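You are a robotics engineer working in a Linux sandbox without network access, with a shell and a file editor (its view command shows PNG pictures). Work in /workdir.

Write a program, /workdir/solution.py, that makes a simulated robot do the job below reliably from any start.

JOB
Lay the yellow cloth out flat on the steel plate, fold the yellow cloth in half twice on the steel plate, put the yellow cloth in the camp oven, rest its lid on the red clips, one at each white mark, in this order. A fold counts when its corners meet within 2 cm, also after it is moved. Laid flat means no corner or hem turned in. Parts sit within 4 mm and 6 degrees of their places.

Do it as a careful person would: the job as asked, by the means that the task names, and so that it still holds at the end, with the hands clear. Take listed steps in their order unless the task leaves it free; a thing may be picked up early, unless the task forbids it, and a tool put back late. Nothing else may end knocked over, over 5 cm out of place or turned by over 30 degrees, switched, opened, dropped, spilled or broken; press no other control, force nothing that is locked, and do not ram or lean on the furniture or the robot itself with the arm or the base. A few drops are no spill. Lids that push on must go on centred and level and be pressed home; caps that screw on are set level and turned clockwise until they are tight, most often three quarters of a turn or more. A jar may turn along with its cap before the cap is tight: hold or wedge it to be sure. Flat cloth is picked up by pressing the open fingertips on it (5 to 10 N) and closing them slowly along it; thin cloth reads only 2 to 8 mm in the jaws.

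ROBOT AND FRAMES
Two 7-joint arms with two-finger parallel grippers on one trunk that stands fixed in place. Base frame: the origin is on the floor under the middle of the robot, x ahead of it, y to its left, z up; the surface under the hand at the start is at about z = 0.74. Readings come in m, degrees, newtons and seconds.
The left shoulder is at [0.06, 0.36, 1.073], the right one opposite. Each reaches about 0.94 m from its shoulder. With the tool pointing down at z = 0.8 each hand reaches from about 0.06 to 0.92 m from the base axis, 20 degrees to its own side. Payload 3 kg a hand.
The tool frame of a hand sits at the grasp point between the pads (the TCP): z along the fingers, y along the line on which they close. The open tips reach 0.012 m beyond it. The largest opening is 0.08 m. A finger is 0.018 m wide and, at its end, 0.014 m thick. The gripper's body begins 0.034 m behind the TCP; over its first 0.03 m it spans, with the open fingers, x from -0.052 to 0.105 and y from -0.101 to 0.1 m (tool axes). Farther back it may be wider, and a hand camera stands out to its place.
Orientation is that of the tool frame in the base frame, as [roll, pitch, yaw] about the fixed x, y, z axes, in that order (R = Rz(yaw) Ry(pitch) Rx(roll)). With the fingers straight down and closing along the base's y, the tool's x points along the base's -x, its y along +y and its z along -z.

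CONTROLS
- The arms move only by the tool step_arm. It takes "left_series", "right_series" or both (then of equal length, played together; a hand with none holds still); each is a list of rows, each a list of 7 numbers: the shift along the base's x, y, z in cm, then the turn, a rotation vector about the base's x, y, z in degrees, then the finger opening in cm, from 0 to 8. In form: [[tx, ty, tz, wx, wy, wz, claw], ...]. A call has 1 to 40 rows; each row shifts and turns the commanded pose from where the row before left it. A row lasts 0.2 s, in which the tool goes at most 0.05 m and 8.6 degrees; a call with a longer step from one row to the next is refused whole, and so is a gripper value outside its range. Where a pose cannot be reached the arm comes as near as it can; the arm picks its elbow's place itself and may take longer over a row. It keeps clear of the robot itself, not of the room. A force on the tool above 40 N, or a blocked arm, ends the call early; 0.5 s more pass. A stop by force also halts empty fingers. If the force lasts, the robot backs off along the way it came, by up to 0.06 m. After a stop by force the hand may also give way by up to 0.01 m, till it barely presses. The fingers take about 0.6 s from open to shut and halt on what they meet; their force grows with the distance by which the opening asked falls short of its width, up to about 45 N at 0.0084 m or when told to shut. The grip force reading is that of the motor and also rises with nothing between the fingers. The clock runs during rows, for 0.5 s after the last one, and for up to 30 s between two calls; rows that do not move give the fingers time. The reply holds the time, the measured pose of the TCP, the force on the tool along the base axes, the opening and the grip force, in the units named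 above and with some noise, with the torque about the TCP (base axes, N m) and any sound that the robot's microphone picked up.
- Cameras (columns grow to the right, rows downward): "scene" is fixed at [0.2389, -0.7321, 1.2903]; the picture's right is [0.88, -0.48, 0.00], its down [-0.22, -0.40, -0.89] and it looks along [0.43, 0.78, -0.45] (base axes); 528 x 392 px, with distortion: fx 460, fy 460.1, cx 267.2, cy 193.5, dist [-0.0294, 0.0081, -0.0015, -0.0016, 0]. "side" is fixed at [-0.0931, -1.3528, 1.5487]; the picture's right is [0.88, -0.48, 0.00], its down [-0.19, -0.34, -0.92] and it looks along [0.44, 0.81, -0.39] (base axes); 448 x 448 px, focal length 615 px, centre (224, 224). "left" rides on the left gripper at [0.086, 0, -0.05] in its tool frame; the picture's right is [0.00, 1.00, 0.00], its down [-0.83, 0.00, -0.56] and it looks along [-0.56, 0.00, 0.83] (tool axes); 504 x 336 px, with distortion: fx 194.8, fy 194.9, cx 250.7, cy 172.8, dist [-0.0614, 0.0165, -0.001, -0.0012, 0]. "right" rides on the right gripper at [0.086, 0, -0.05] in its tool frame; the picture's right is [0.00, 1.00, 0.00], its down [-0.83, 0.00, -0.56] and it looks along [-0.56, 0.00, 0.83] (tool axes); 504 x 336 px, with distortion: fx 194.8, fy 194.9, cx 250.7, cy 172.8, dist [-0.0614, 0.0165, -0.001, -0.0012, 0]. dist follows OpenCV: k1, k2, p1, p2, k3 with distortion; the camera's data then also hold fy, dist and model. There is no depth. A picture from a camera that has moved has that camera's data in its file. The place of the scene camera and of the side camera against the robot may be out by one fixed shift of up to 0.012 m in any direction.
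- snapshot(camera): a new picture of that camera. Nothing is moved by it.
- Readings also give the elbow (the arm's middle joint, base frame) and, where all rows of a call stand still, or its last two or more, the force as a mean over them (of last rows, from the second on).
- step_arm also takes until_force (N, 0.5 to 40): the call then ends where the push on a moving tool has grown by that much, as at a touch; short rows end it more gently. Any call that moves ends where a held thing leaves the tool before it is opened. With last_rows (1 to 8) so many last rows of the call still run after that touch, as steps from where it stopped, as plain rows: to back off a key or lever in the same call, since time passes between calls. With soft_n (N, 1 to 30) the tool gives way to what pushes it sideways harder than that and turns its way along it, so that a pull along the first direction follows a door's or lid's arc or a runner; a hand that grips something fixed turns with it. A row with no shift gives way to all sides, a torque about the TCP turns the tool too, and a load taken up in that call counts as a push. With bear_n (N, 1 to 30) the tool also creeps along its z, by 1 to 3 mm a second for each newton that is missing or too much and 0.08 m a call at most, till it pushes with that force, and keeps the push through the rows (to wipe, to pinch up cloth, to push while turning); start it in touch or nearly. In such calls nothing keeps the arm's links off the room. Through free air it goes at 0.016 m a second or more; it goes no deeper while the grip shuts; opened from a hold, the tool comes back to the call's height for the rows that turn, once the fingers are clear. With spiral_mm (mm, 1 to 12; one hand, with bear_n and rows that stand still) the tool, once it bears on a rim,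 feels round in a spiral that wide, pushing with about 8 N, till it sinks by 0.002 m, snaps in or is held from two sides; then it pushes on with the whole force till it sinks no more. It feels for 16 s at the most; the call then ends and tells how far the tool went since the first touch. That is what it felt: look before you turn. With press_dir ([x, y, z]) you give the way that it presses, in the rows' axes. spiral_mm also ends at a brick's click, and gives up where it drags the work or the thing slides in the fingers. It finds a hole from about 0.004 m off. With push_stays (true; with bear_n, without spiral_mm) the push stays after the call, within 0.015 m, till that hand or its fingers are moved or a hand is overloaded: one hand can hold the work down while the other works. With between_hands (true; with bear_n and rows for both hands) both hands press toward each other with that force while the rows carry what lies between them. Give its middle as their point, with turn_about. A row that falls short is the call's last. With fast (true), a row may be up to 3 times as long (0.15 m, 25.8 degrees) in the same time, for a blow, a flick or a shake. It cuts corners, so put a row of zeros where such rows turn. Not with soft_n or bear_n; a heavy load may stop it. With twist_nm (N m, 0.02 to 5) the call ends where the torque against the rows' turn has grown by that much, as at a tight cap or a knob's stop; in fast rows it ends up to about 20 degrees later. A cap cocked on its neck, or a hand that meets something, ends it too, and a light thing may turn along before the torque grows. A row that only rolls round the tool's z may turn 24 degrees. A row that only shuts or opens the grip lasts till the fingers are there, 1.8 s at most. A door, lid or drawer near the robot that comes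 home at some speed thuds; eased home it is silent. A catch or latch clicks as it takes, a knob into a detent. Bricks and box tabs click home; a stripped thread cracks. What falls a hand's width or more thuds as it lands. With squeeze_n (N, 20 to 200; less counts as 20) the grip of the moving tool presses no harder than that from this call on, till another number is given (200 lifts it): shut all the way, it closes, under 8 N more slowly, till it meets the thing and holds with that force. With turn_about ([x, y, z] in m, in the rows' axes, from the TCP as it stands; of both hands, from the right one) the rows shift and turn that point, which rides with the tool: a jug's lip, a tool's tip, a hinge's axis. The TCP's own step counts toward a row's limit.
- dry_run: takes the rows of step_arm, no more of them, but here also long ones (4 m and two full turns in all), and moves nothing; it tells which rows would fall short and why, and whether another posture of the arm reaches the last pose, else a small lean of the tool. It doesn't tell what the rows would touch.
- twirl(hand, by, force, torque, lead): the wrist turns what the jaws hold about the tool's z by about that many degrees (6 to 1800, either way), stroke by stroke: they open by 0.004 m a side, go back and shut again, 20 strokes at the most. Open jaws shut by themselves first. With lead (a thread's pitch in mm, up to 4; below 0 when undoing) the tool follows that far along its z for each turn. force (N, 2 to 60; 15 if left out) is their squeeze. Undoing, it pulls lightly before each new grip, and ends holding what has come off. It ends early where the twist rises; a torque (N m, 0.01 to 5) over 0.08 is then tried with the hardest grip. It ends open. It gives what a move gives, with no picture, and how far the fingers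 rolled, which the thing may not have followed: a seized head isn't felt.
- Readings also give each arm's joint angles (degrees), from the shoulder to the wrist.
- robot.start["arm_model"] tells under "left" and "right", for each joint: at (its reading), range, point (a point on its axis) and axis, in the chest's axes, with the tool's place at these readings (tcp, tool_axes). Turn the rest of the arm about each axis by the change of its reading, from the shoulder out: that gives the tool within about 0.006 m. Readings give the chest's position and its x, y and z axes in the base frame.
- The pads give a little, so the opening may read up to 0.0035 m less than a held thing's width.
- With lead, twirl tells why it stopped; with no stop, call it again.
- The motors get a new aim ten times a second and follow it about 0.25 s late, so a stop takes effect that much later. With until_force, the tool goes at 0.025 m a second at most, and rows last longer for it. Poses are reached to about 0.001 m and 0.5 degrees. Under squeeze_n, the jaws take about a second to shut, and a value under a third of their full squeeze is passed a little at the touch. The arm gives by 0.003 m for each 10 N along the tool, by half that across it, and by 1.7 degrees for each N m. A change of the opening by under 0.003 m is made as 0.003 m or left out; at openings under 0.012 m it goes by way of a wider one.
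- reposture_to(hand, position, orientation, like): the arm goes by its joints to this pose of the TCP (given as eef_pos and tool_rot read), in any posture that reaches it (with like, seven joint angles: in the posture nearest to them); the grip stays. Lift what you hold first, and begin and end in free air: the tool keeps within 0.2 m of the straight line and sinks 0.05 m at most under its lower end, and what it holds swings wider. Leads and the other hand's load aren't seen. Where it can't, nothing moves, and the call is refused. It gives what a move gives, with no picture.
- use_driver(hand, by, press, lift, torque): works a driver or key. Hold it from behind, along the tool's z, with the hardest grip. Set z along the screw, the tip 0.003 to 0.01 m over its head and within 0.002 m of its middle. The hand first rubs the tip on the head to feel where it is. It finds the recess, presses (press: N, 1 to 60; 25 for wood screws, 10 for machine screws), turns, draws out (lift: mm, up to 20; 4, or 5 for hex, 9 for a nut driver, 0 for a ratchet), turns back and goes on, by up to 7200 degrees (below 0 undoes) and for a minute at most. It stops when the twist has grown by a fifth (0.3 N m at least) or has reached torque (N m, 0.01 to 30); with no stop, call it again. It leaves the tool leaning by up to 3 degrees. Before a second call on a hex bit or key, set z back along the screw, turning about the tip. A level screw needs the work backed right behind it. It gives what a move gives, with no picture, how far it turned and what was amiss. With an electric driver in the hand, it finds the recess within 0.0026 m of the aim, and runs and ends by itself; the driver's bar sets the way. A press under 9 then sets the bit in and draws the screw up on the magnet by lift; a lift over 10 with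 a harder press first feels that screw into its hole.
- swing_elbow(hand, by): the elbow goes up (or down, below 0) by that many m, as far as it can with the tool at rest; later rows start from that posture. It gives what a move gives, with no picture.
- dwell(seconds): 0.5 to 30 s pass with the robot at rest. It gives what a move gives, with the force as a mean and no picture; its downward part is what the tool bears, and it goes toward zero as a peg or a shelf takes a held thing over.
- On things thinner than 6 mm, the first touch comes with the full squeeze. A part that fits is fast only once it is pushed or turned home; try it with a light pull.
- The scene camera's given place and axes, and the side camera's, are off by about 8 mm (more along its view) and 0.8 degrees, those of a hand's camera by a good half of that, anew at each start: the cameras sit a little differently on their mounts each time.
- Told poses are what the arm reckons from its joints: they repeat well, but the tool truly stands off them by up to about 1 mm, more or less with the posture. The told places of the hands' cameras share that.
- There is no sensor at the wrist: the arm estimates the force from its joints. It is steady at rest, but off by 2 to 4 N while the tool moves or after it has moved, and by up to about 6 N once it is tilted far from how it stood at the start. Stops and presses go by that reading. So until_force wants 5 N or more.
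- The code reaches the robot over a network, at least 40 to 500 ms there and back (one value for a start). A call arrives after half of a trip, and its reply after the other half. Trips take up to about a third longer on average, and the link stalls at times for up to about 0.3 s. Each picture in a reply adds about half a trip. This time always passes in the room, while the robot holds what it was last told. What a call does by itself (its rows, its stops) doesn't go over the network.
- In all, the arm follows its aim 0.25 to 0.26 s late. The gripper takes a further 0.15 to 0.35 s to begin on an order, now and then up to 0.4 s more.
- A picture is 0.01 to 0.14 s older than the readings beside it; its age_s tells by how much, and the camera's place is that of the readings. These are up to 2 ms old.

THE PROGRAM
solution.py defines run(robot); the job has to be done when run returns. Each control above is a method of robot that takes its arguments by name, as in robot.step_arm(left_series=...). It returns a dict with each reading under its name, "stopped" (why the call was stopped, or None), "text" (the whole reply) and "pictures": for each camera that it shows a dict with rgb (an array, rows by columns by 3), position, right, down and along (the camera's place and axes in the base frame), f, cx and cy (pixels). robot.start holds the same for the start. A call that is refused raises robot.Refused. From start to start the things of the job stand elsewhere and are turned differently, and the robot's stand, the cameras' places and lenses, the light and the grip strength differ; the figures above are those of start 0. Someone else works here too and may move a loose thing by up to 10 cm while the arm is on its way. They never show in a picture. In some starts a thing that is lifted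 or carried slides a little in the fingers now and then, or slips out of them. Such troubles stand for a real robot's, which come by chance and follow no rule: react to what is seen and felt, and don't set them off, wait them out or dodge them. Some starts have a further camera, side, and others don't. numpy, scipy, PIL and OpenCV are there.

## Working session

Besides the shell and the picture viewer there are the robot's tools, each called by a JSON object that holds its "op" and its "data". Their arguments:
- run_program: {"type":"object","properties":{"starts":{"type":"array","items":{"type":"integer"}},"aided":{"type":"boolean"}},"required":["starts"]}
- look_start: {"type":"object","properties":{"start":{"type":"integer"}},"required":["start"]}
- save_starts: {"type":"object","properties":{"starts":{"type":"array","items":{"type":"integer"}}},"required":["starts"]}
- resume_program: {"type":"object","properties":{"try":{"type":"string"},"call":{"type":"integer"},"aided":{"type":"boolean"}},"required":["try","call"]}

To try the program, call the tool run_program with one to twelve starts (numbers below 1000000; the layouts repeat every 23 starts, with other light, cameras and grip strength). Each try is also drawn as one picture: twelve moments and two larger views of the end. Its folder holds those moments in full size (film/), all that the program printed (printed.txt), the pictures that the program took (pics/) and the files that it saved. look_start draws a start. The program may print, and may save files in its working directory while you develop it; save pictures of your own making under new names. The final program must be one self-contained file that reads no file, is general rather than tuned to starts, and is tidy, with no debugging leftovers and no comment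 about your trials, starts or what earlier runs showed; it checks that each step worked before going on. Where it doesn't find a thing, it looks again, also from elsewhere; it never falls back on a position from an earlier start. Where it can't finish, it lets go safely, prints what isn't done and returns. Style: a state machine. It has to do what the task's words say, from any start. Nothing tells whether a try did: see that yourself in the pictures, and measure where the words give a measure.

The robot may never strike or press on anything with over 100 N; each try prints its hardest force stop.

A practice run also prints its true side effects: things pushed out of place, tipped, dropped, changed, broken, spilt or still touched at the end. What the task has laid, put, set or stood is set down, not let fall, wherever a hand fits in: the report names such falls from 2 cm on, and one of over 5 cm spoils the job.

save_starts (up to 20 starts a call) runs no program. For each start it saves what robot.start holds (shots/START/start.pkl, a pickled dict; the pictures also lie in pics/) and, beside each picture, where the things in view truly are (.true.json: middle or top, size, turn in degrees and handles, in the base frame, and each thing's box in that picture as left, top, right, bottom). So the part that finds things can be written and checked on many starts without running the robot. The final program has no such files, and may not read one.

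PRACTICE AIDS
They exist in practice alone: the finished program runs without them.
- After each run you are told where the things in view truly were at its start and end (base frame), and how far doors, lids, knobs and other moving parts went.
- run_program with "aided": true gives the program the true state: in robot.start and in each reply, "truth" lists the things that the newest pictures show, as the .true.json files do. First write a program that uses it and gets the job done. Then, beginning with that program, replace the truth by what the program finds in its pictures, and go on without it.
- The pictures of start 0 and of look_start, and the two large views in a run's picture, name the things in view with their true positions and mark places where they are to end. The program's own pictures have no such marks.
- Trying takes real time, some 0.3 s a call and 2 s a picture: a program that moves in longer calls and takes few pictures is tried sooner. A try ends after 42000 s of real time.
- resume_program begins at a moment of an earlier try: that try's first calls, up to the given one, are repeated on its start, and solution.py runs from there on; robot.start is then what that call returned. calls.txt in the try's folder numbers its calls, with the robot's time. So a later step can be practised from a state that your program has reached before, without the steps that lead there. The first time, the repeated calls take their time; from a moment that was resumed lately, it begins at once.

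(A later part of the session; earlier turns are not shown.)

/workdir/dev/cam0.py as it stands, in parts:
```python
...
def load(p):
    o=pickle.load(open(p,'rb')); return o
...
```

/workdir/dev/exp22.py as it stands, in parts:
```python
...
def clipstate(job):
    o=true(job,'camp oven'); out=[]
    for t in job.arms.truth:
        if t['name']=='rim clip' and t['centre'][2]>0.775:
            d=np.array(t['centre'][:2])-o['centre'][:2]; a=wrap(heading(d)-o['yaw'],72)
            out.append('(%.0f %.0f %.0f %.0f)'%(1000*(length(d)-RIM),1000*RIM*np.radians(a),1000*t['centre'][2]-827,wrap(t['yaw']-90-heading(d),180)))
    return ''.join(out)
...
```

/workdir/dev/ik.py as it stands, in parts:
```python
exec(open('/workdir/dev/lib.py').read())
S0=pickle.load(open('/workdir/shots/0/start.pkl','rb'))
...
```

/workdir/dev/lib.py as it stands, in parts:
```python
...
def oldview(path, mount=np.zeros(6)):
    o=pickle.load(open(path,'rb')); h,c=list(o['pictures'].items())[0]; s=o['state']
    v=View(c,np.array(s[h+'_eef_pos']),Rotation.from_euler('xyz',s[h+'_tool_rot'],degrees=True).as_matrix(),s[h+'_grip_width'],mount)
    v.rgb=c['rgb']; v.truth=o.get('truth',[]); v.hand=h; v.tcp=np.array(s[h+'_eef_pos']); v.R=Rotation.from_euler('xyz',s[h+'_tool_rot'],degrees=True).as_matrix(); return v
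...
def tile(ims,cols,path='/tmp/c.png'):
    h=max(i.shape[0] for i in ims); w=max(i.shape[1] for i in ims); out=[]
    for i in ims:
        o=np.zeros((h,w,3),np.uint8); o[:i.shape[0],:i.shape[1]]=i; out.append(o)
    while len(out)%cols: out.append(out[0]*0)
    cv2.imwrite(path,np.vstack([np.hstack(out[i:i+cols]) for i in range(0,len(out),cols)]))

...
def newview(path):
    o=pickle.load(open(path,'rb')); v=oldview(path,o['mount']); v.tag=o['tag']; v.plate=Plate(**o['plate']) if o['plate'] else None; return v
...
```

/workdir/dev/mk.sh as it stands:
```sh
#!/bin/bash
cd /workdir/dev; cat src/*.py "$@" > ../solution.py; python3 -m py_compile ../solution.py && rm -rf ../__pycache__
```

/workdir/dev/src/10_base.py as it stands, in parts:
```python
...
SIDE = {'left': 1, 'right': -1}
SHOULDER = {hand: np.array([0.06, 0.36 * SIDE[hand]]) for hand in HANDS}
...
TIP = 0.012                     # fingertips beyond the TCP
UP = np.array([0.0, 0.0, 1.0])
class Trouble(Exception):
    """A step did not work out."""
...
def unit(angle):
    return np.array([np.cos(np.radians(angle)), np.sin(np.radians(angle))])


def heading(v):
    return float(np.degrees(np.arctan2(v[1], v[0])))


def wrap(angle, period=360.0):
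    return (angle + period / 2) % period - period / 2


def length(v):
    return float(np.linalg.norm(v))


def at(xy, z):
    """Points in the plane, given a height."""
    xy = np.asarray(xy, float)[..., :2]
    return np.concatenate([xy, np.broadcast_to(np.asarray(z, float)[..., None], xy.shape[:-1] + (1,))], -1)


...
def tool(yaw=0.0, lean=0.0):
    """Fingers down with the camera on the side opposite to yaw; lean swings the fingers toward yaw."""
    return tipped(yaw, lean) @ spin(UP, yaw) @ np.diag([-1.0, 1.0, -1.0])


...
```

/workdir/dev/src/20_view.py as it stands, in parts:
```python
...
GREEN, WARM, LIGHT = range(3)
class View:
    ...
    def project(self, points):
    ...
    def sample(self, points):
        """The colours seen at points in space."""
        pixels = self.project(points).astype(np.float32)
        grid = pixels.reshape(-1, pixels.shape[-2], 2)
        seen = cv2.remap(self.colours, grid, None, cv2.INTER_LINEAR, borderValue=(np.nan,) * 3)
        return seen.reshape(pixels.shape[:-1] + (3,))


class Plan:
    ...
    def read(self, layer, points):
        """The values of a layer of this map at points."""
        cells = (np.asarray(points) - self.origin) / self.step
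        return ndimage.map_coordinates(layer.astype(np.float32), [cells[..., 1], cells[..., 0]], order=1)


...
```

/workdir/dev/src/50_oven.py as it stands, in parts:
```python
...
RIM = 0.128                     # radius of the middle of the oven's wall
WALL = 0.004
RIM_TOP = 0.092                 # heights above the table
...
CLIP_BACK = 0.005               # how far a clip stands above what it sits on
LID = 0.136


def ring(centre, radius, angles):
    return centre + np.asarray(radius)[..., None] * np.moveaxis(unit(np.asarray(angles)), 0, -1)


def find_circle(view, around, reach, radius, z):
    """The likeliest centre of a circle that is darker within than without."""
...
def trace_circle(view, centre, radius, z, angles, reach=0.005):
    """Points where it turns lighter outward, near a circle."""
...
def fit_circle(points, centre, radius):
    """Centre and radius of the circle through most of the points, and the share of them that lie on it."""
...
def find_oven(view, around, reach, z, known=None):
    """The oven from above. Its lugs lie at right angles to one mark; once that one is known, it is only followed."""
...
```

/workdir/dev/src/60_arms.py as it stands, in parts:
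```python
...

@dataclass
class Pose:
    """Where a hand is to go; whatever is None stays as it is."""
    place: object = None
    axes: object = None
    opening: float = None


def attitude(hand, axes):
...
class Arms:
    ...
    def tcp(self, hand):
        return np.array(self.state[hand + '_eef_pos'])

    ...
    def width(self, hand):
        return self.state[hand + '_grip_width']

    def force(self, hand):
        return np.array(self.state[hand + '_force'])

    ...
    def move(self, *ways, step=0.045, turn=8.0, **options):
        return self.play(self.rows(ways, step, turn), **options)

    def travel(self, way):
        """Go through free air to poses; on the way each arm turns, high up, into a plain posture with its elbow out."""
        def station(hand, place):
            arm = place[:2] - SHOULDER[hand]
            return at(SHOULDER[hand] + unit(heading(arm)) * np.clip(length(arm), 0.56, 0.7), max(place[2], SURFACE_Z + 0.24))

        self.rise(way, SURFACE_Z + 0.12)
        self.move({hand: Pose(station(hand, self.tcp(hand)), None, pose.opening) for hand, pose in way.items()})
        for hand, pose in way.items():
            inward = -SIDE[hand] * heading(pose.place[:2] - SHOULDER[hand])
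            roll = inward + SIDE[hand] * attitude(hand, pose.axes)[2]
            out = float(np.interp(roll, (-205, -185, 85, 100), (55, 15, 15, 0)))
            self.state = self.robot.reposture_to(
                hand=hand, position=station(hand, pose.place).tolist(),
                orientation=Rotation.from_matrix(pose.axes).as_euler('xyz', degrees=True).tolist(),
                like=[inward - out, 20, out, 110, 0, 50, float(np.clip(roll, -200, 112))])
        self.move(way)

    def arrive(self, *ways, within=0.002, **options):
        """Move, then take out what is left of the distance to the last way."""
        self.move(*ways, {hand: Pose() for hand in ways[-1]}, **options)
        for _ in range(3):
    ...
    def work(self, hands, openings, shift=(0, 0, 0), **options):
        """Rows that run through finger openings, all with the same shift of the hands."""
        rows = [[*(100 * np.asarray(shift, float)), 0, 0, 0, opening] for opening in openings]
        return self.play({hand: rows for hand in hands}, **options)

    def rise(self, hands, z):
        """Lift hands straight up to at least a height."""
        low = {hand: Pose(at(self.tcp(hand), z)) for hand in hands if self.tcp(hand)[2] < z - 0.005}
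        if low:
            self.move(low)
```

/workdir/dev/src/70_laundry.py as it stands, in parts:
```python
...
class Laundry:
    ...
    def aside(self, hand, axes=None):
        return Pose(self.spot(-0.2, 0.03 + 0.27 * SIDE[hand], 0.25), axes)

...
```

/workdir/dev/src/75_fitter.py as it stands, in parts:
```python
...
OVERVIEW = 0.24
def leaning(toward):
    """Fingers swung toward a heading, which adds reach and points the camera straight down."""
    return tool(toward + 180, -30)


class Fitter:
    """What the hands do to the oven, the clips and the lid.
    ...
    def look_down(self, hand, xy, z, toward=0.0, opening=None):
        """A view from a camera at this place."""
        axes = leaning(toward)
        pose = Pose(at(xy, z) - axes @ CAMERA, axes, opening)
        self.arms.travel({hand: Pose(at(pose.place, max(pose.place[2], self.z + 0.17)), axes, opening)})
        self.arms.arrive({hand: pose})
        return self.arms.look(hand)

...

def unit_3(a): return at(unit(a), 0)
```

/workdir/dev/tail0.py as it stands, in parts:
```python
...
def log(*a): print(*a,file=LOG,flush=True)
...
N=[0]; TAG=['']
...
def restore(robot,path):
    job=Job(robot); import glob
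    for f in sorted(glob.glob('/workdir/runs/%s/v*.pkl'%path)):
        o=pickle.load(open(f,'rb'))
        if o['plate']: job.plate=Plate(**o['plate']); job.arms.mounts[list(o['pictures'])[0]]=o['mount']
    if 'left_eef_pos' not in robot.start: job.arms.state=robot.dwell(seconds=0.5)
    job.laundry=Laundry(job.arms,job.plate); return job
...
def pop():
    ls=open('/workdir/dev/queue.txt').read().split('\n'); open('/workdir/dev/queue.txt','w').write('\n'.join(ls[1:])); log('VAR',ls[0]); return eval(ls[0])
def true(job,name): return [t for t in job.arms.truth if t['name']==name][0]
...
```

View /tmp/c.png

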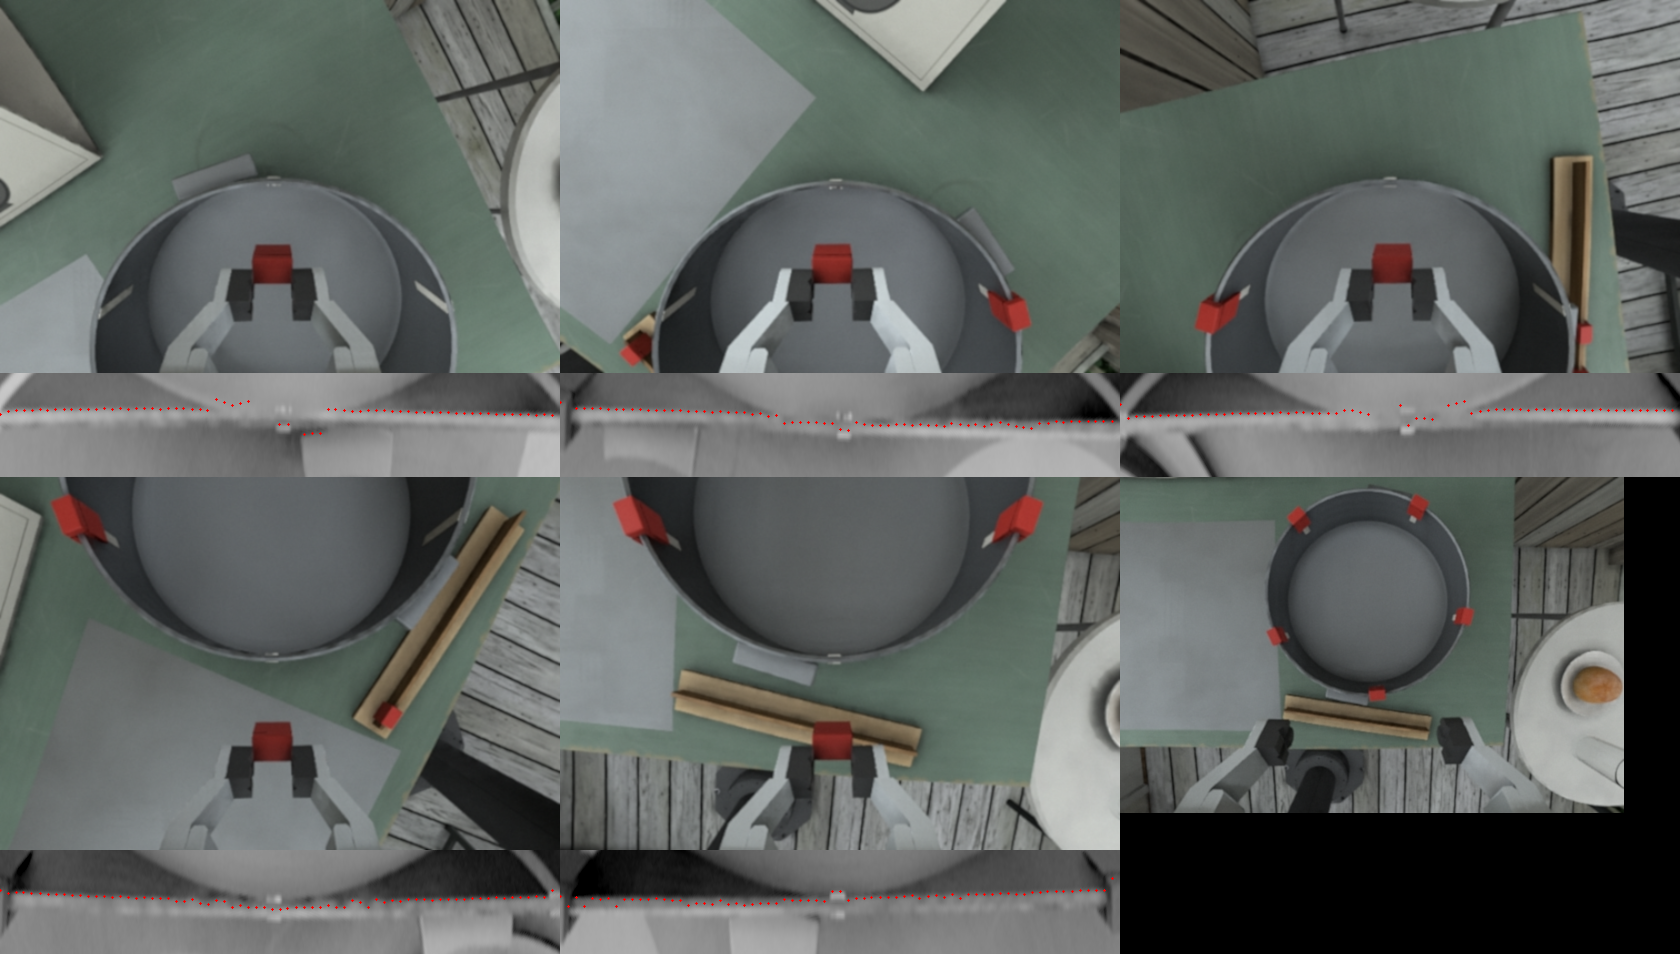

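```bash
cd /workdir/dev; cat >> src/50_oven.py <<'E'
def spot_mark(view, around, mark, z):
    """A white mark from straight above, where it shows as two dashes beside the rim; None if they are not clear."""
    step, out, along = 0.0002, unit(mark), unit(mark + 90)
    ticks = np.arange(-75, 76) * step
    grid = around + ticks[:, None, None] * out + ticks[:, None] * along
    light = ndimage.gaussian_filter(np.nan_to_num(view.sample(at(grid, z))[..., LIGHT]), 2)
    dash, flank = ndimage.uniform_filter1d(light, 39, axis=1), ndimage.uniform_filter1d(light, 13, axis=1)
    dash -= (np.roll(flank, 30, 1) + np.roll(flank, -30, 1)) / 2
    pair = np.sqrt(np.maximum(np.roll(dash, 12, 0), 0) * np.maximum(np.roll(dash, -12, 0), 0))[40:-40, 40:-40]
    best = np.unravel_index(np.argmax(pair), pair.shape)
    return grid[40:-40, 40:-40][best], pair[best]


E
cat > /tmp/a.py <<'E'
exec(open('/workdir/dev/lib.py').read())
ims=[]
for s in (1,8,19):
  for f in sorted(glob.glob('/workdir/runs/052_start%d/v*.pkl'%s)):
    v=newview(f)
    if v.tag=='mark':
        o=[t for t in v.truth if t['name']=='camp oven'][0]; c=np.array(o['centre'][:2]); m=o['yaw']+72*round((heading(v.place[:2]-c)-o['yaw'])/72)
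        p0=ring(c,RIM,m); ticks=np.arange(-150,151)*0.0001; grid=p0+ticks[:,None,None]*unit(m)+ticks[:,None]*unit(m+90)
        im=cv2.convertScaleAbs(cv2.remap(v.rgb[:,:,::-1],v.project(at(grid,v.plate.z+0.092)).astype('f4'),None,cv2.INTER_CUBIC),alpha=1.5)
        p,sc=spot_mark(v,p0,m,v.plate.z+0.092); d=(p-p0); cv2.drawMarker(im,(int(150+d@unit(m+90)*1e4),int(150+d@unit(m)*1e4)),(0,0,255))
        cv2.putText(im,'%d %.2f r%.1f t%.1f'%(wrap(m),sc,1000*d@unit(m),1000*d@unit(m+90)),(3,15),0,0.6,(0,255,255),2); ims.append(im)
tile(ims,5)
E
python3 /tmp/a.py
```

```text
(no output)
```

View /tmp/c.png

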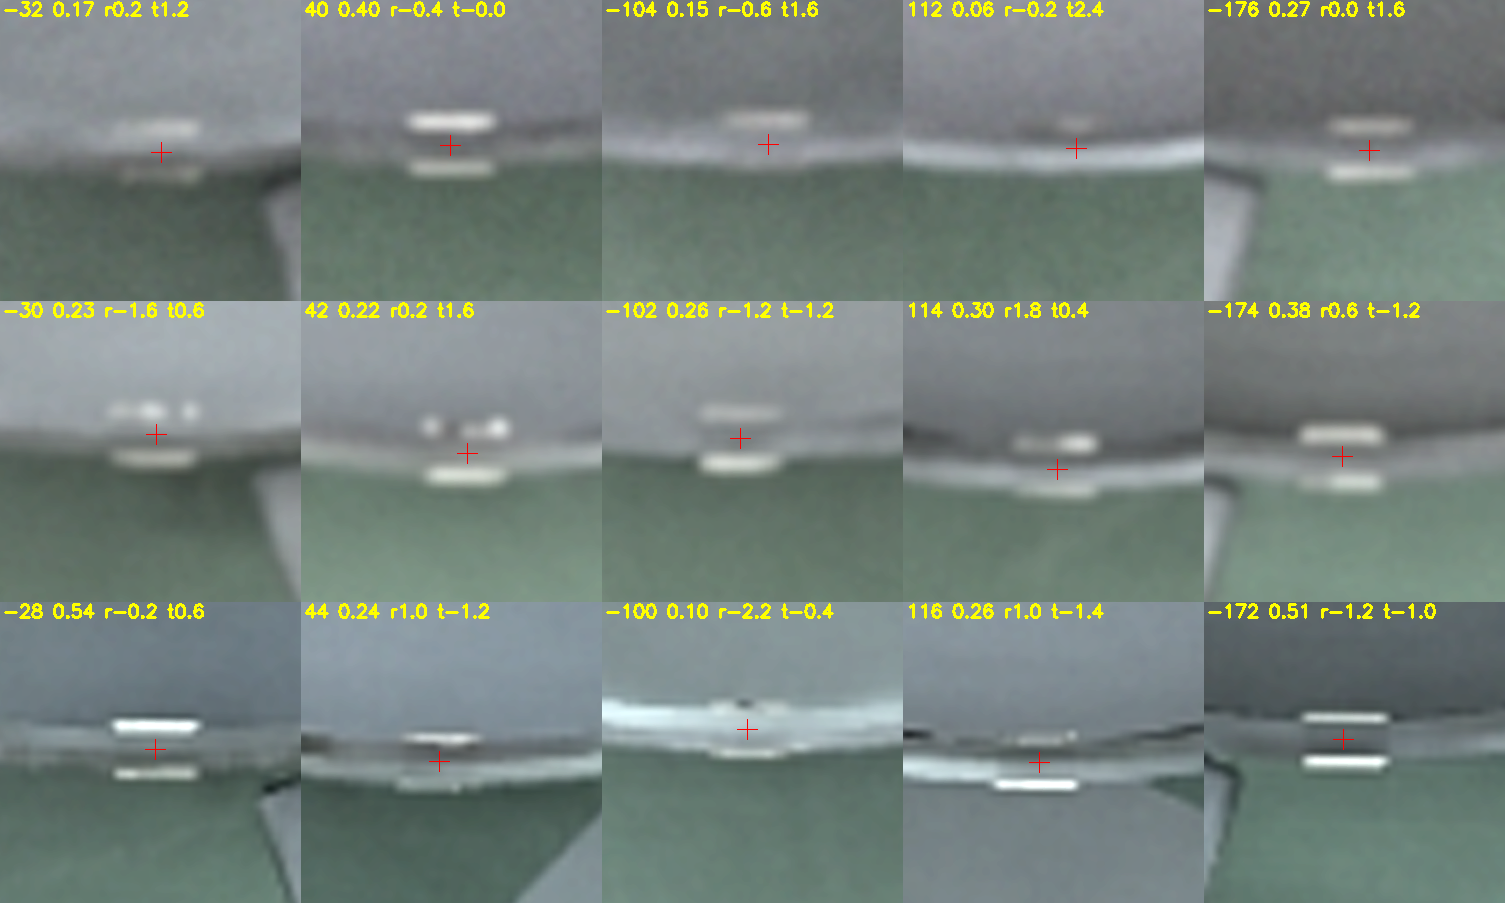

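```bash
cd /workdir/dev; python3 - <<'E'
p='/workdir/dev/src/75_fitter.py'; s=open(p).read()
s=s.replace('''

def unit_3''','''
    def draw_lid(self, lid, goal):
        """Hook the left fingertips behind the lid's raised edge and draw it along the table."""
        arms, way = self.arms, unit(heading(goal - lid.centre))
        axes = leaning(heading(lid.centre - SHOULDER['left']))

        def tips(xy, height):
            return {'left': Pose(at(xy, self.z + height) - TIP * axes[:, 2], axes, 0)}

        hook = lid.centre + (LID - 0.035) * way
        arms.travel(tips(hook, 0.1))
        arms.arrive(tips(hook, 0.04))
        if arms.move(tips(hook, LID_TOP + 0.0075), step=0.004, until_force=10):
            raise Trouble('the fingers met the lid too soon')
        arms.move(tips(goal + (LID - 0.015) * way, LID_TOP + 0.0075), step=0.008)
        arms.move(tips(goal + (LID - 0.025) * way, 0.03), tips(goal + (LID - 0.025) * way, 0.1), step=0.02)

    def carry_lid(self, hand, lid, goal, yaw, seat):
        """Lift the lid by its handle and set it down round goal, with the handle along yaw, on a seat of that height."""
        arms = self.arms
        held = -90 * SIDE[hand] + wrap(lid.yaw + 90 * SIDE[hand], 180)
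        yaw = held + wrap(yaw - held, 180)
        high = max(lid.z, seat) + HANDLE + (0.03 if max(lid.z, seat) > self.z + 0.01 else 0.015)

        def way(xy, z, yaw, opening=None):
            return {hand: Pose(at(xy, z), tool(yaw), opening)}

        arms.travel(way(lid.centre, lid.z + HANDLE + 0.07, held, 5))
        arms.arrive(way(lid.centre, lid.z + HANDLE + 0.03, held), within=0.001)
        if arms.move(way(lid.centre, lid.z + HANDLE - 0.004, held), step=0.005, until_force=10):
            raise Trouble('the fingers met the lid too soon')
        arms.work((hand,), [0, 0, 0])
        log('lidgrip', arms.width(hand))
        arms.move(way(lid.centre, lid.z + HANDLE + 0.012, held), step=0.005)
        PIC(self, 1)
        arms.move(way(lid.centre, high, held), step=0.015)
        arms.move(way(goal, high, yaw), step=0.015, turn=4)
        sag = arms.tcp(hand)[2] - high
        arms.arrive(way(goal, seat + HANDLE + 0.008, yaw), within=0.001, step=0.006)
        PIC(self, 1)
        for _ in range(10):
            arms.move({hand: Pose(arms.tcp(hand) - 0.002 * UP)})
            if arms.force(hand)[2] > -2:
                break
        arms.work((hand,), [2, 3, 4, 5])
        arms.move({hand: Pose(arms.tcp(hand) + 0.06 * UP)}, step=0.02)


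def unit_3''')
open(p,'w').write(s)
p='/workdir/dev/src/50_oven.py'; s=open(p).read()
s=s.replace("LID = 0.136\n","LID = 0.136                     # the lid's radius, and heights above its underside\nLID_TOP = 0.010\nLID_EDGE = 0.022\nHANDLE = 0.046\n")
s+='''@dataclass
class Lid:
    centre: np.ndarray
    yaw: float                  # of its handle
    z: float                    # of its underside


'''
open(p,'w').write(s)
p='/workdir/dev/src/60_arms.py'; s=open(p).read()
a=s.index("            self.state = self.robot.reposture_to("); b=s.index("        self.move(way)\n\n    def arrive")
s=s[:a]+'''            try:
                self.state = self.robot.reposture_to(
                    hand=hand, position=station(hand, pose.place).tolist(),
                    orientation=Rotation.from_matrix(pose.axes).as_euler('xyz', degrees=True).tolist(),
                    like=[inward - out, 20, out, 110, 0, 50, float(np.clip(roll, -200, 112))])
            except self.robot.Refused:
                log('REFUSED', self.state[hand + '_joint angles'])
                self.move({hand: Pose(station(hand, pose.place), pose.axes)})
'''+s[b:]
open(p,'w').write(s)
E
cat > exp23.py <<'E'
def tl(job,z):
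    t=true(job,'camp oven lid'); log('lid',t); return Lid(np.array(t['centre'][:2]),t['yaw'],z)
def PIC(F,n=0):
    o=F.arms.robot.snapshot(camera='scene'); N[0]+=1; cv2.imwrite('s%03d.png'%N[0],o['pictures']['scene']['rgb'][:,:,::-1]); log('PIC',[(t['centre'],t['yaw'],t['tilt']) for t in o['truth'] if t['name']=='camp oven lid'])
def run(robot):
    job=restore(robot,pop()); arms=job.arms; pl=job.plate; F=Fitter(arms,pl); out=[]; z=pl.z
    try:
        TAG[0]='oven'; F.look_down('right',np.array([0.79,-0.26]),z+RIM_TOP+OVERVIEW,opening=8); ov=true(job,'camp oven')
        arms.move({'right':job.laundry.aside('right')})
        TAG[0]='lid0'; F.look_down('left',np.array([0.83,0.43]),z+LID_EDGE+OVERVIEW,opening=8); lid=tl(job,z)
        F.draw_lid(lid,np.array([0.83,0.33]))
        TAG[0]='lid1'; F.look_down('left',np.array([0.83,0.33]),z+LID_EDGE+OVERVIEW,opening=8); lid=tl(job,z)
        F.carry_lid('left',lid,np.array([0.68,0.09]),90,z)
        arms.rise(('left',),0.95); arms.move({'left':job.laundry.aside('left')})
        TAG[0]='lid2'; F.look_down('right',np.array([0.68,0.09]),z+LID_EDGE+OVERVIEW,opening=8); lid=tl(job,z)
        F.carry_lid('right',lid,np.array(ov['centre'][:2]),ov['yaw'],z+RIM_TOP+CLIP_BACK)
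        TAG[0]='lid3'; F.look_down('right',np.array(ov['centre'][:2]),z+RIM_TOP+LID_EDGE+OVERVIEW,opening=8); lid=tl(job,z)
    except Exception: log(traceback.format_exc()); out.append('ERR')
    print(*out)
E
./mk.sh tail0.py exp23.py; echo "'052_start1'" > queue.txt; tail -2 ../runs/052_start1/calls.txt
```

```text
154 255.3 s step_arm
155 255.6 s snapshot
```

{"op": "resume_program", "data": {"try": "052_start1", "call": 154, "aided": true}}

```text
start 1: the program ran to its end; ended at 384 s after 82 calls; force stops 0; side effects: none; picture: runs/053_start1/film.png
truly, at the start (base frame, m): yellow cloth middle [0.676, 0.537, 0.759], its own corners [[0.671, 0.546, 0.741], [0.682, 0.451, 0.746], [0.697, 0.456, 0.763], [0.602, 0.611, 0.741]], 29% lying open; steel plate top [0.765, 0.085, 0.74], turned -90.0 degrees; oven top [0.84, -0.272, 0.766], turned -82.0 degrees; camp oven middle [0.84, -0.272, 0.786], turned -82.0 degrees; rim clip middle [0.617, -0.126, 0.76], turned -93.0 degrees; rim clip middle [0.614, -0.18, 0.76], turned -93.0 degrees; rim clip middle [0.611, -0.234, 0.76], turned -93.0 degrees; rim clip middle [0.608, -0.288, 0.76], turned -93.0 degrees; rim clip middle [0.605, -0.342, 0.76], turned -93.0 degrees; camp oven lid middle [0.941, 0.435, 0.766], turned -87.0 degrees; clip board middle [0.611, -0.234, 0.752], turned -93.0 degrees
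truly, at the end (base frame, m): yellow cloth middle [0.676, 0.537, 0.759], its own corners [[0.671, 0.546, 0.741], [0.682, 0.451, 0.746], [0.697, 0.456, 0.763], [0.602, 0.611, 0.741]], 29% lying open; steel plate top [0.765, 0.085, 0.74], turned -90.0 degrees; camp oven middle [0.807, -0.279, 0.786], turned -104.0 degrees; rim clip middle [0.679, -0.289, 0.827], turned -86.0 degrees; rim clip middle [0.777, -0.403, 0.827], turned 167.0 degrees; camp oven lid middle [0.808, -0.279, 0.855], turned -104.0 degrees; clip board middle [0.611, -0.234, 0.752], turned -93.0 degrees
```

```bash
cd /workdir/dev; grep -vE "^look|^plate|^VAR" ../runs/053_start1/log.txt | sed "s/'size.*'yaw'/yaw/; s/, 'box.*//; s/ e-\?[0-9]* / /" | cut -c1-130 | awk 'NR>14' | grep -vE "F\(-?[0-2] -?[0-2] -?[0-3]\) *$"; cat > /tmp/a.py <<'E'
exec(open('/workdir/dev/lib.py').read())
ims=[newview(f).rgb[:,:,::-1] for f in sorted(glob.glob('/workdir/runs/053_start1/v*.pkl'))][1:]
ims+=[cv2.imread(f)[40:376,:504] for f in sorted(glob.glob('/workdir/runs/053_start1/s0*.png'))]
tile(ims,4)
E
python3 /tmp/a.py
```

```text
lid {'name': 'camp oven lid', 'centre': [0.831, 0.328, 0.766], yaw: -87.0, 'tilt': 0, 'foot_top_z': [0.74, 0.792], 'handles': [[0.
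  303.6 l(831 328 784) y-87 w50.0 F(2 -1 1) {'until_force': 10} 
lidgrip 0.0117
  307.6 l(831 328 800) y-87 w11.7 F(1 1 -6)  
PIC [([0.831, 0.328, 0.782], -87.0, 0)]
  309.1 l(831 328 803) y-87 w11.7 F(0 -0 -8)  
  313.7 l(679 90 803) y-90 w11.7 F(2 2 -8)  
  315.1 l(680 90 796) y-90 w11.7 F(1 1 -6)  
PIC [([0.68, 0.09, 0.778], -90.0, 0)]
  316.6 l(680 90 794) y-90 w11.7 F(1 0 -6)  
  317.6 l(680 90 792) y-90 w11.7 F(1 1 -6)  
  318.6 l(680 90 789) y-90 w11.7 F(1 1 -6)  
  319.6 l(680 90 788) y-90 w11.7 F(0 1 -6)  
  320.6 l(680 90 786) y-90 w11.7 F(0 1 -5)  
  321.6 l(680 90 784) y-90 w11.7 F(1 0 -6)  
lid {'name': 'camp oven lid', 'centre': [0.68, 0.091, 0.766], yaw: -90.0, 'tilt': 0, 'foot_top_z': [0.74, 0.792], 'handles': [[0.6
  346.7 r(680 91 784) y90 w50.0 F(-0 -2 0) {'until_force': 10} 
lidgrip 0.0116
  350.3 r(680 90 799) y90 w11.6 F(-1 -1 -7)  
PIC [([0.68, 0.09, 0.781], -90.0, 0)]
  353.2 r(680 91 915) y90 w11.6 F(-0 -0 -7)  
  359.4 r(807 -280 915) y76 w11.6 F(-1 -1 -8)  
  361.2 r(807 -278 894) y76 w11.6 F(0 -1 -6)  
  362.2 r(807 -278 893) y76 w11.6 F(-0 -1 -6)  
PIC [([0.807, -0.28, 0.875], -104.0, 1)]
  363.7 r(807 -279 891) y76 w11.6 F(-0 -1 -6)  
  364.7 r(807 -279 889) y76 w11.6 F(-0 -1 -6)  
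  365.7 r(807 -279 888) y76 w11.6 F(-1 -1 -7)  
  366.8 r(808 -279 885) y76 w11.6 F(-1 -1 -6)  
  367.8 r(807 -279 883) y76 w11.6 F(-1 -1 -7)  
  368.8 r(807 -279 881) y76 w11.6 F(-1 -1 -6)  
  369.9 r(807 -279 880) y76 w11.6 F(-1 -1 -6)  
  370.9 r(807 -278 877) y76 w11.6 F(-1 -0 -5)  
  371.9 r(807 -278 875) y76 w11.6 F(-1 0 -5)  
  372.9 r(808 -279 874) y76 w11.6 F(-1 -0 -4)  
lid {'name': 'camp oven lid', 'centre': [0.808, -0.279, 0.855], yaw: -104.0, 'tilt': 0, 'foot_top_z': [0.829, 0.881], 'handles': [
```

View /tmp/c.png

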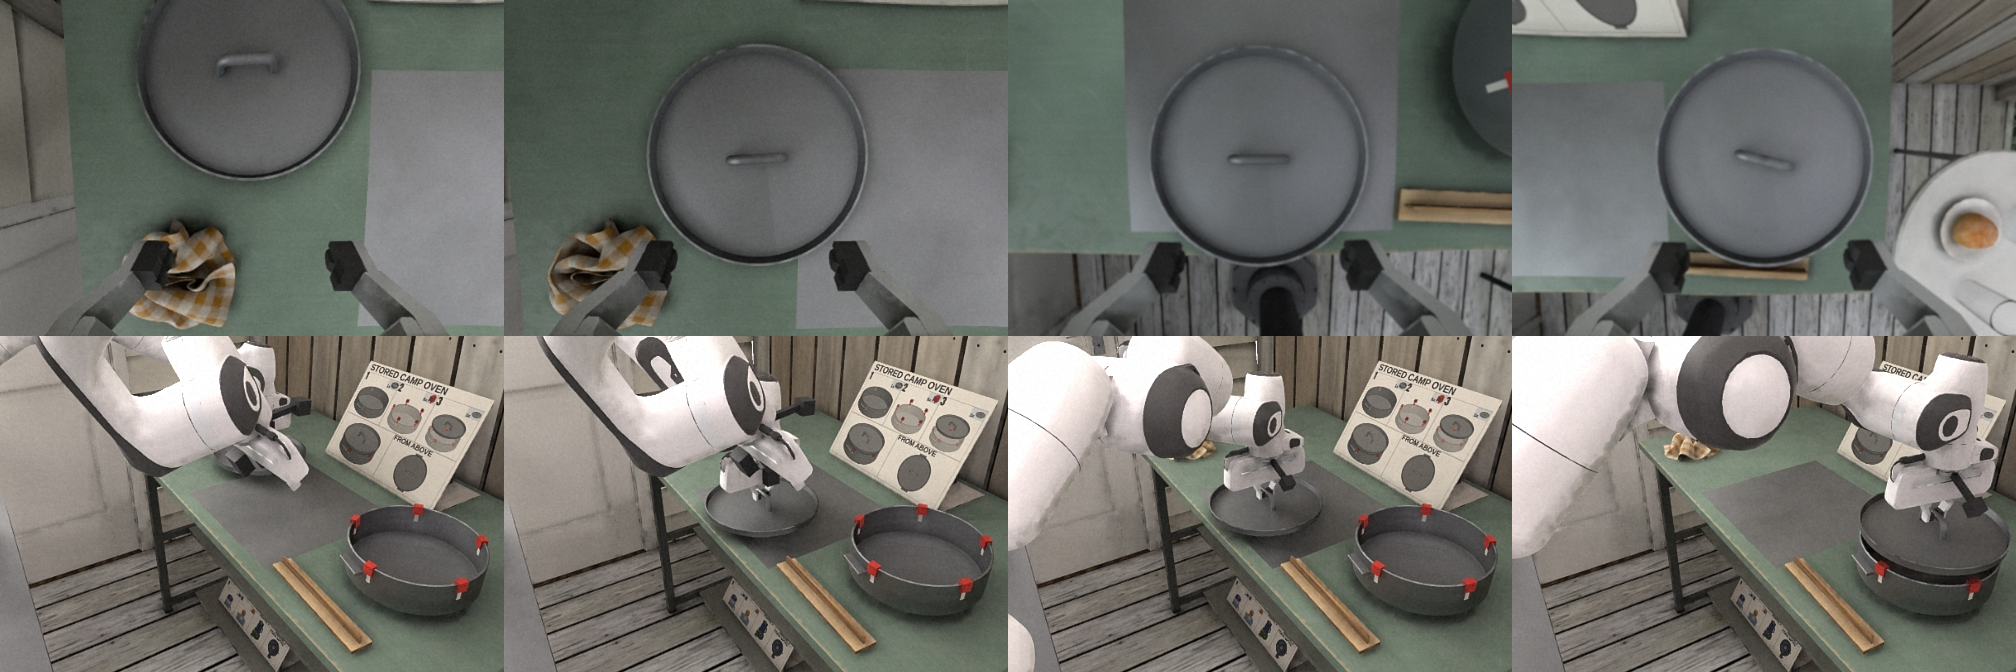

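```bash
cd /workdir/dev; cat >> src/50_oven.py <<'E'
def find_lid(view, around, reach, z):
    """The lid from above, its underside taken to be at the height z."""
    top, inner = z + LID_EDGE, LID - WALL
    centre, score = find_circle(view, around, reach, inner, top)
    points = trace_circle(view, centre, inner, top, np.arange(0, 360, 2.0))
    if score < 0.2 or len(points) < 40:
        raise Trouble('the lid is not in sight')
    centre, radius, share = fit_circle(points, centre, inner)
    ticks = np.arange(-0.02, 0.0201, 0.0005)

    def bar(yaw):
        grid = centre + 0.5 * ticks[:, None, None] * unit(yaw + 90) + ticks[:, None] * unit(yaw)
        return np.nansum(np.diff(view.sample(at(grid, z + HANDLE))[..., LIGHT].mean(1)) ** 2)

    yaws = np.arange(-90.0, 90)
    bars = ndimage.gaussian_filter1d([bar(yaw) for yaw in yaws], 1.5, mode='wrap')
    LOGLID(score, len(points), radius, share, bars.max() / np.median(bars))
    if abs(radius - inner) > 0.005 or share < 0.5 or bars.max() < 3 * np.median(bars):
        raise Trouble('the lid is not clear')
    return Lid(centre, yaws[np.argmax(bars)], z)


E
cat > /tmp/a.py <<'E'
exec(open('/workdir/dev/lib.py').read())
def LOGLID(*a): print(np.round(a,4),end=' ')
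for f,z in zip(sorted(glob.glob('/workdir/runs/053_start1/v*.pkl'))[1:],(0,0,0,0.089)):
    v=newview(f); t=[t for t in v.truth if t['name']=='camp oven lid'][0]
    try: l=find_lid(v,v.place[:2],0.17,v.plate.z+z); print(np.round(1000*(l.centre-t['centre'][:2]),1),wrap(l.yaw-t['yaw'],180))
    except Trouble as e: print(e)
M=pickle.load(open('/workdir/dev/m023.pkl','rb')); ims=[]
for s in M:
  for n in ('D','L0'):
    v=oldview('/workdir/runs/023_start%d/%s.pkl'%(s,n),M[s]['left']); t=[t for t in v.truth if t['name']=='camp oven lid']
    if not t: continue
    try: l=find_lid(v,np.array([0.88,0.42]),0.17,0.74); print(np.round(1000*(l.centre-t[0]['centre'][:2]),1),wrap(l.yaw-t[0]['yaw'],180),end=' | ')
    except Trouble as e: print(e,end=' | ')
  print()
for s in (0,5,7):
    v=oldview('/workdir/runs/023_start%d/O2.pkl'%s,M[s]['right']); o=find_oven(v,np.array([0.8,-0.23]),0.17,0.74)
    m=max(o.marks,key=lambda m:length(ring(o.centre,RIM,m)-v.place[:2])); d=np.arange(-0.004,0.05,0.002)
    print(np.round(10*v.sample(at(np.tile(ring(o.centre,0.1257,m),(len(d),1)),0.832-d))[:,LIGHT]).astype(int))
E
python3 /tmp/a.py
```

```text
[  0.5457 121.       0.1353   0.9339  98.4094] [1.1 0.2] 0.0
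[6.70000e-01 1.57000e+02 1.35000e-01 9.49000e-01 8.08229e+01] [-1.1  0.1] 0.0
[7.54500e-01 1.58000e+02 1.34200e-01 9.87300e-01 1.52212e+02] [ 1.1 -1.1] 0.0
[7.69900e-01 1.60000e+02 1.34200e-01 1.00000e+00 5.60997e+01] [ 0.4 -0.9] 0.0
[  0.5414 101.       0.1344   0.5248  10.9646] [-12.8  -1.4] -1.0 | [ 0.4047 94.      0.1332  0.5957  2.465 ] the lid is not clear | 
[  0.5524 124.       0.1295   0.5887   5.5186] [-18.4   3.3] -1.0 | [ 0.3954 91.      0.1322  0.5275  7.5973] [-19.   -2.8] -3.0 | 
[  0.4978 109.       0.1297   0.5872  13.8199] [-18.2   4.8] -1.0 | [ 0.3465 72.      0.1389  0.6111 10.3742] the lid is not clear | 
[  0.5309 106.       0.134    0.5283  30.0192] [-11.9   1.1] -3.0 | [ 0.3458 69.      0.1402  0.7101     inf] the lid is not clear | 
[  0.5164 111.       0.1293   0.6396   9.053 ] [-18.    3.3] -1.0 | [ 0.3594 71.      0.1353  0.6197  6.0356] [-17.3  -3.3] 2.0 | 
[  0.547  103.       0.1343   0.5728  11.5554] [-11.5   3. ] 3.0 | [ 0.357  86.      0.1333  0.6628  7.968 ] [-20.5  -2.6] -7.0 | 
[  0.4707 105.       0.1298   0.6286   6.2174] [-12.8   2.9] 5.0 | [ 0.3956 83.      0.1331  0.6867 12.1779] [-15.8  -0.1] -3.0 | 
[  0.4821 106.       0.1346   0.6132  48.3678] [-6.3 -0.3] 0.0 | [ 0.3276 76.      0.1319  0.3947  6.1705] the lid is not clear | 
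[  0.5565 104.       0.1334   0.4327   5.4434] the lid is not clear | [ 0.3174 68.      0.137   0.6471  9.1814] [-14.7  -1.9] -5.0 | 
[  0.5079 108.       0.1335   0.4815   5.0157] the lid is not clear | [ 0.3763 88.      0.1331  0.4659  2.0756] the lid is not clear | 
[  0.541  102.       0.1351   0.5784   9.3973] [-9.3  1.2] 0.0 | [ 0.3647 70.      0.1324  0.7143 23.9539] [-18.9  -0.4] -1.0 | 
[  0.5672 121.       0.1291   0.595    3.182 ] [-19.8   0.1] 11.0 | [ 0.4007 75.      0.131   0.5867  7.1619] [-22.   -3.3] 1.0 | 
[ 2  3  4  3  3  3  3  3  3  3  3  3  3  3  3  2  2  2  2  0 -2 -4 -5 -5
 -5 -5 -5 -5]
[-9223372036854775808 -9223372036854775808 -9223372036854775808
                    6                    6                    6
                    6                    6                    6
                    5                    6                    6
                    5                    5                    5
                    5                    5                    5
                    5                    3                   -2
                   -4                   -4                   -4
                   -4                   -4                   -4
                   -5]
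[ 2  4  5  5  5  5  5  5  5  5  5  5  5  5  5  5  4  4  2 -1 -4 -5 -5 -5
 -5 -6 -6 -6]<string>:673: RuntimeWarning: divide by zero encountered in scalar divide
/tmp/a.py:18: RuntimeWarning: invalid value encountered in cast
  print(np.round(10*v.sample(at(np.tile(ring(o.centre,0.1257,m),(len(d),1)),0.832-d))[:,LIGHT]).astype(int))
```

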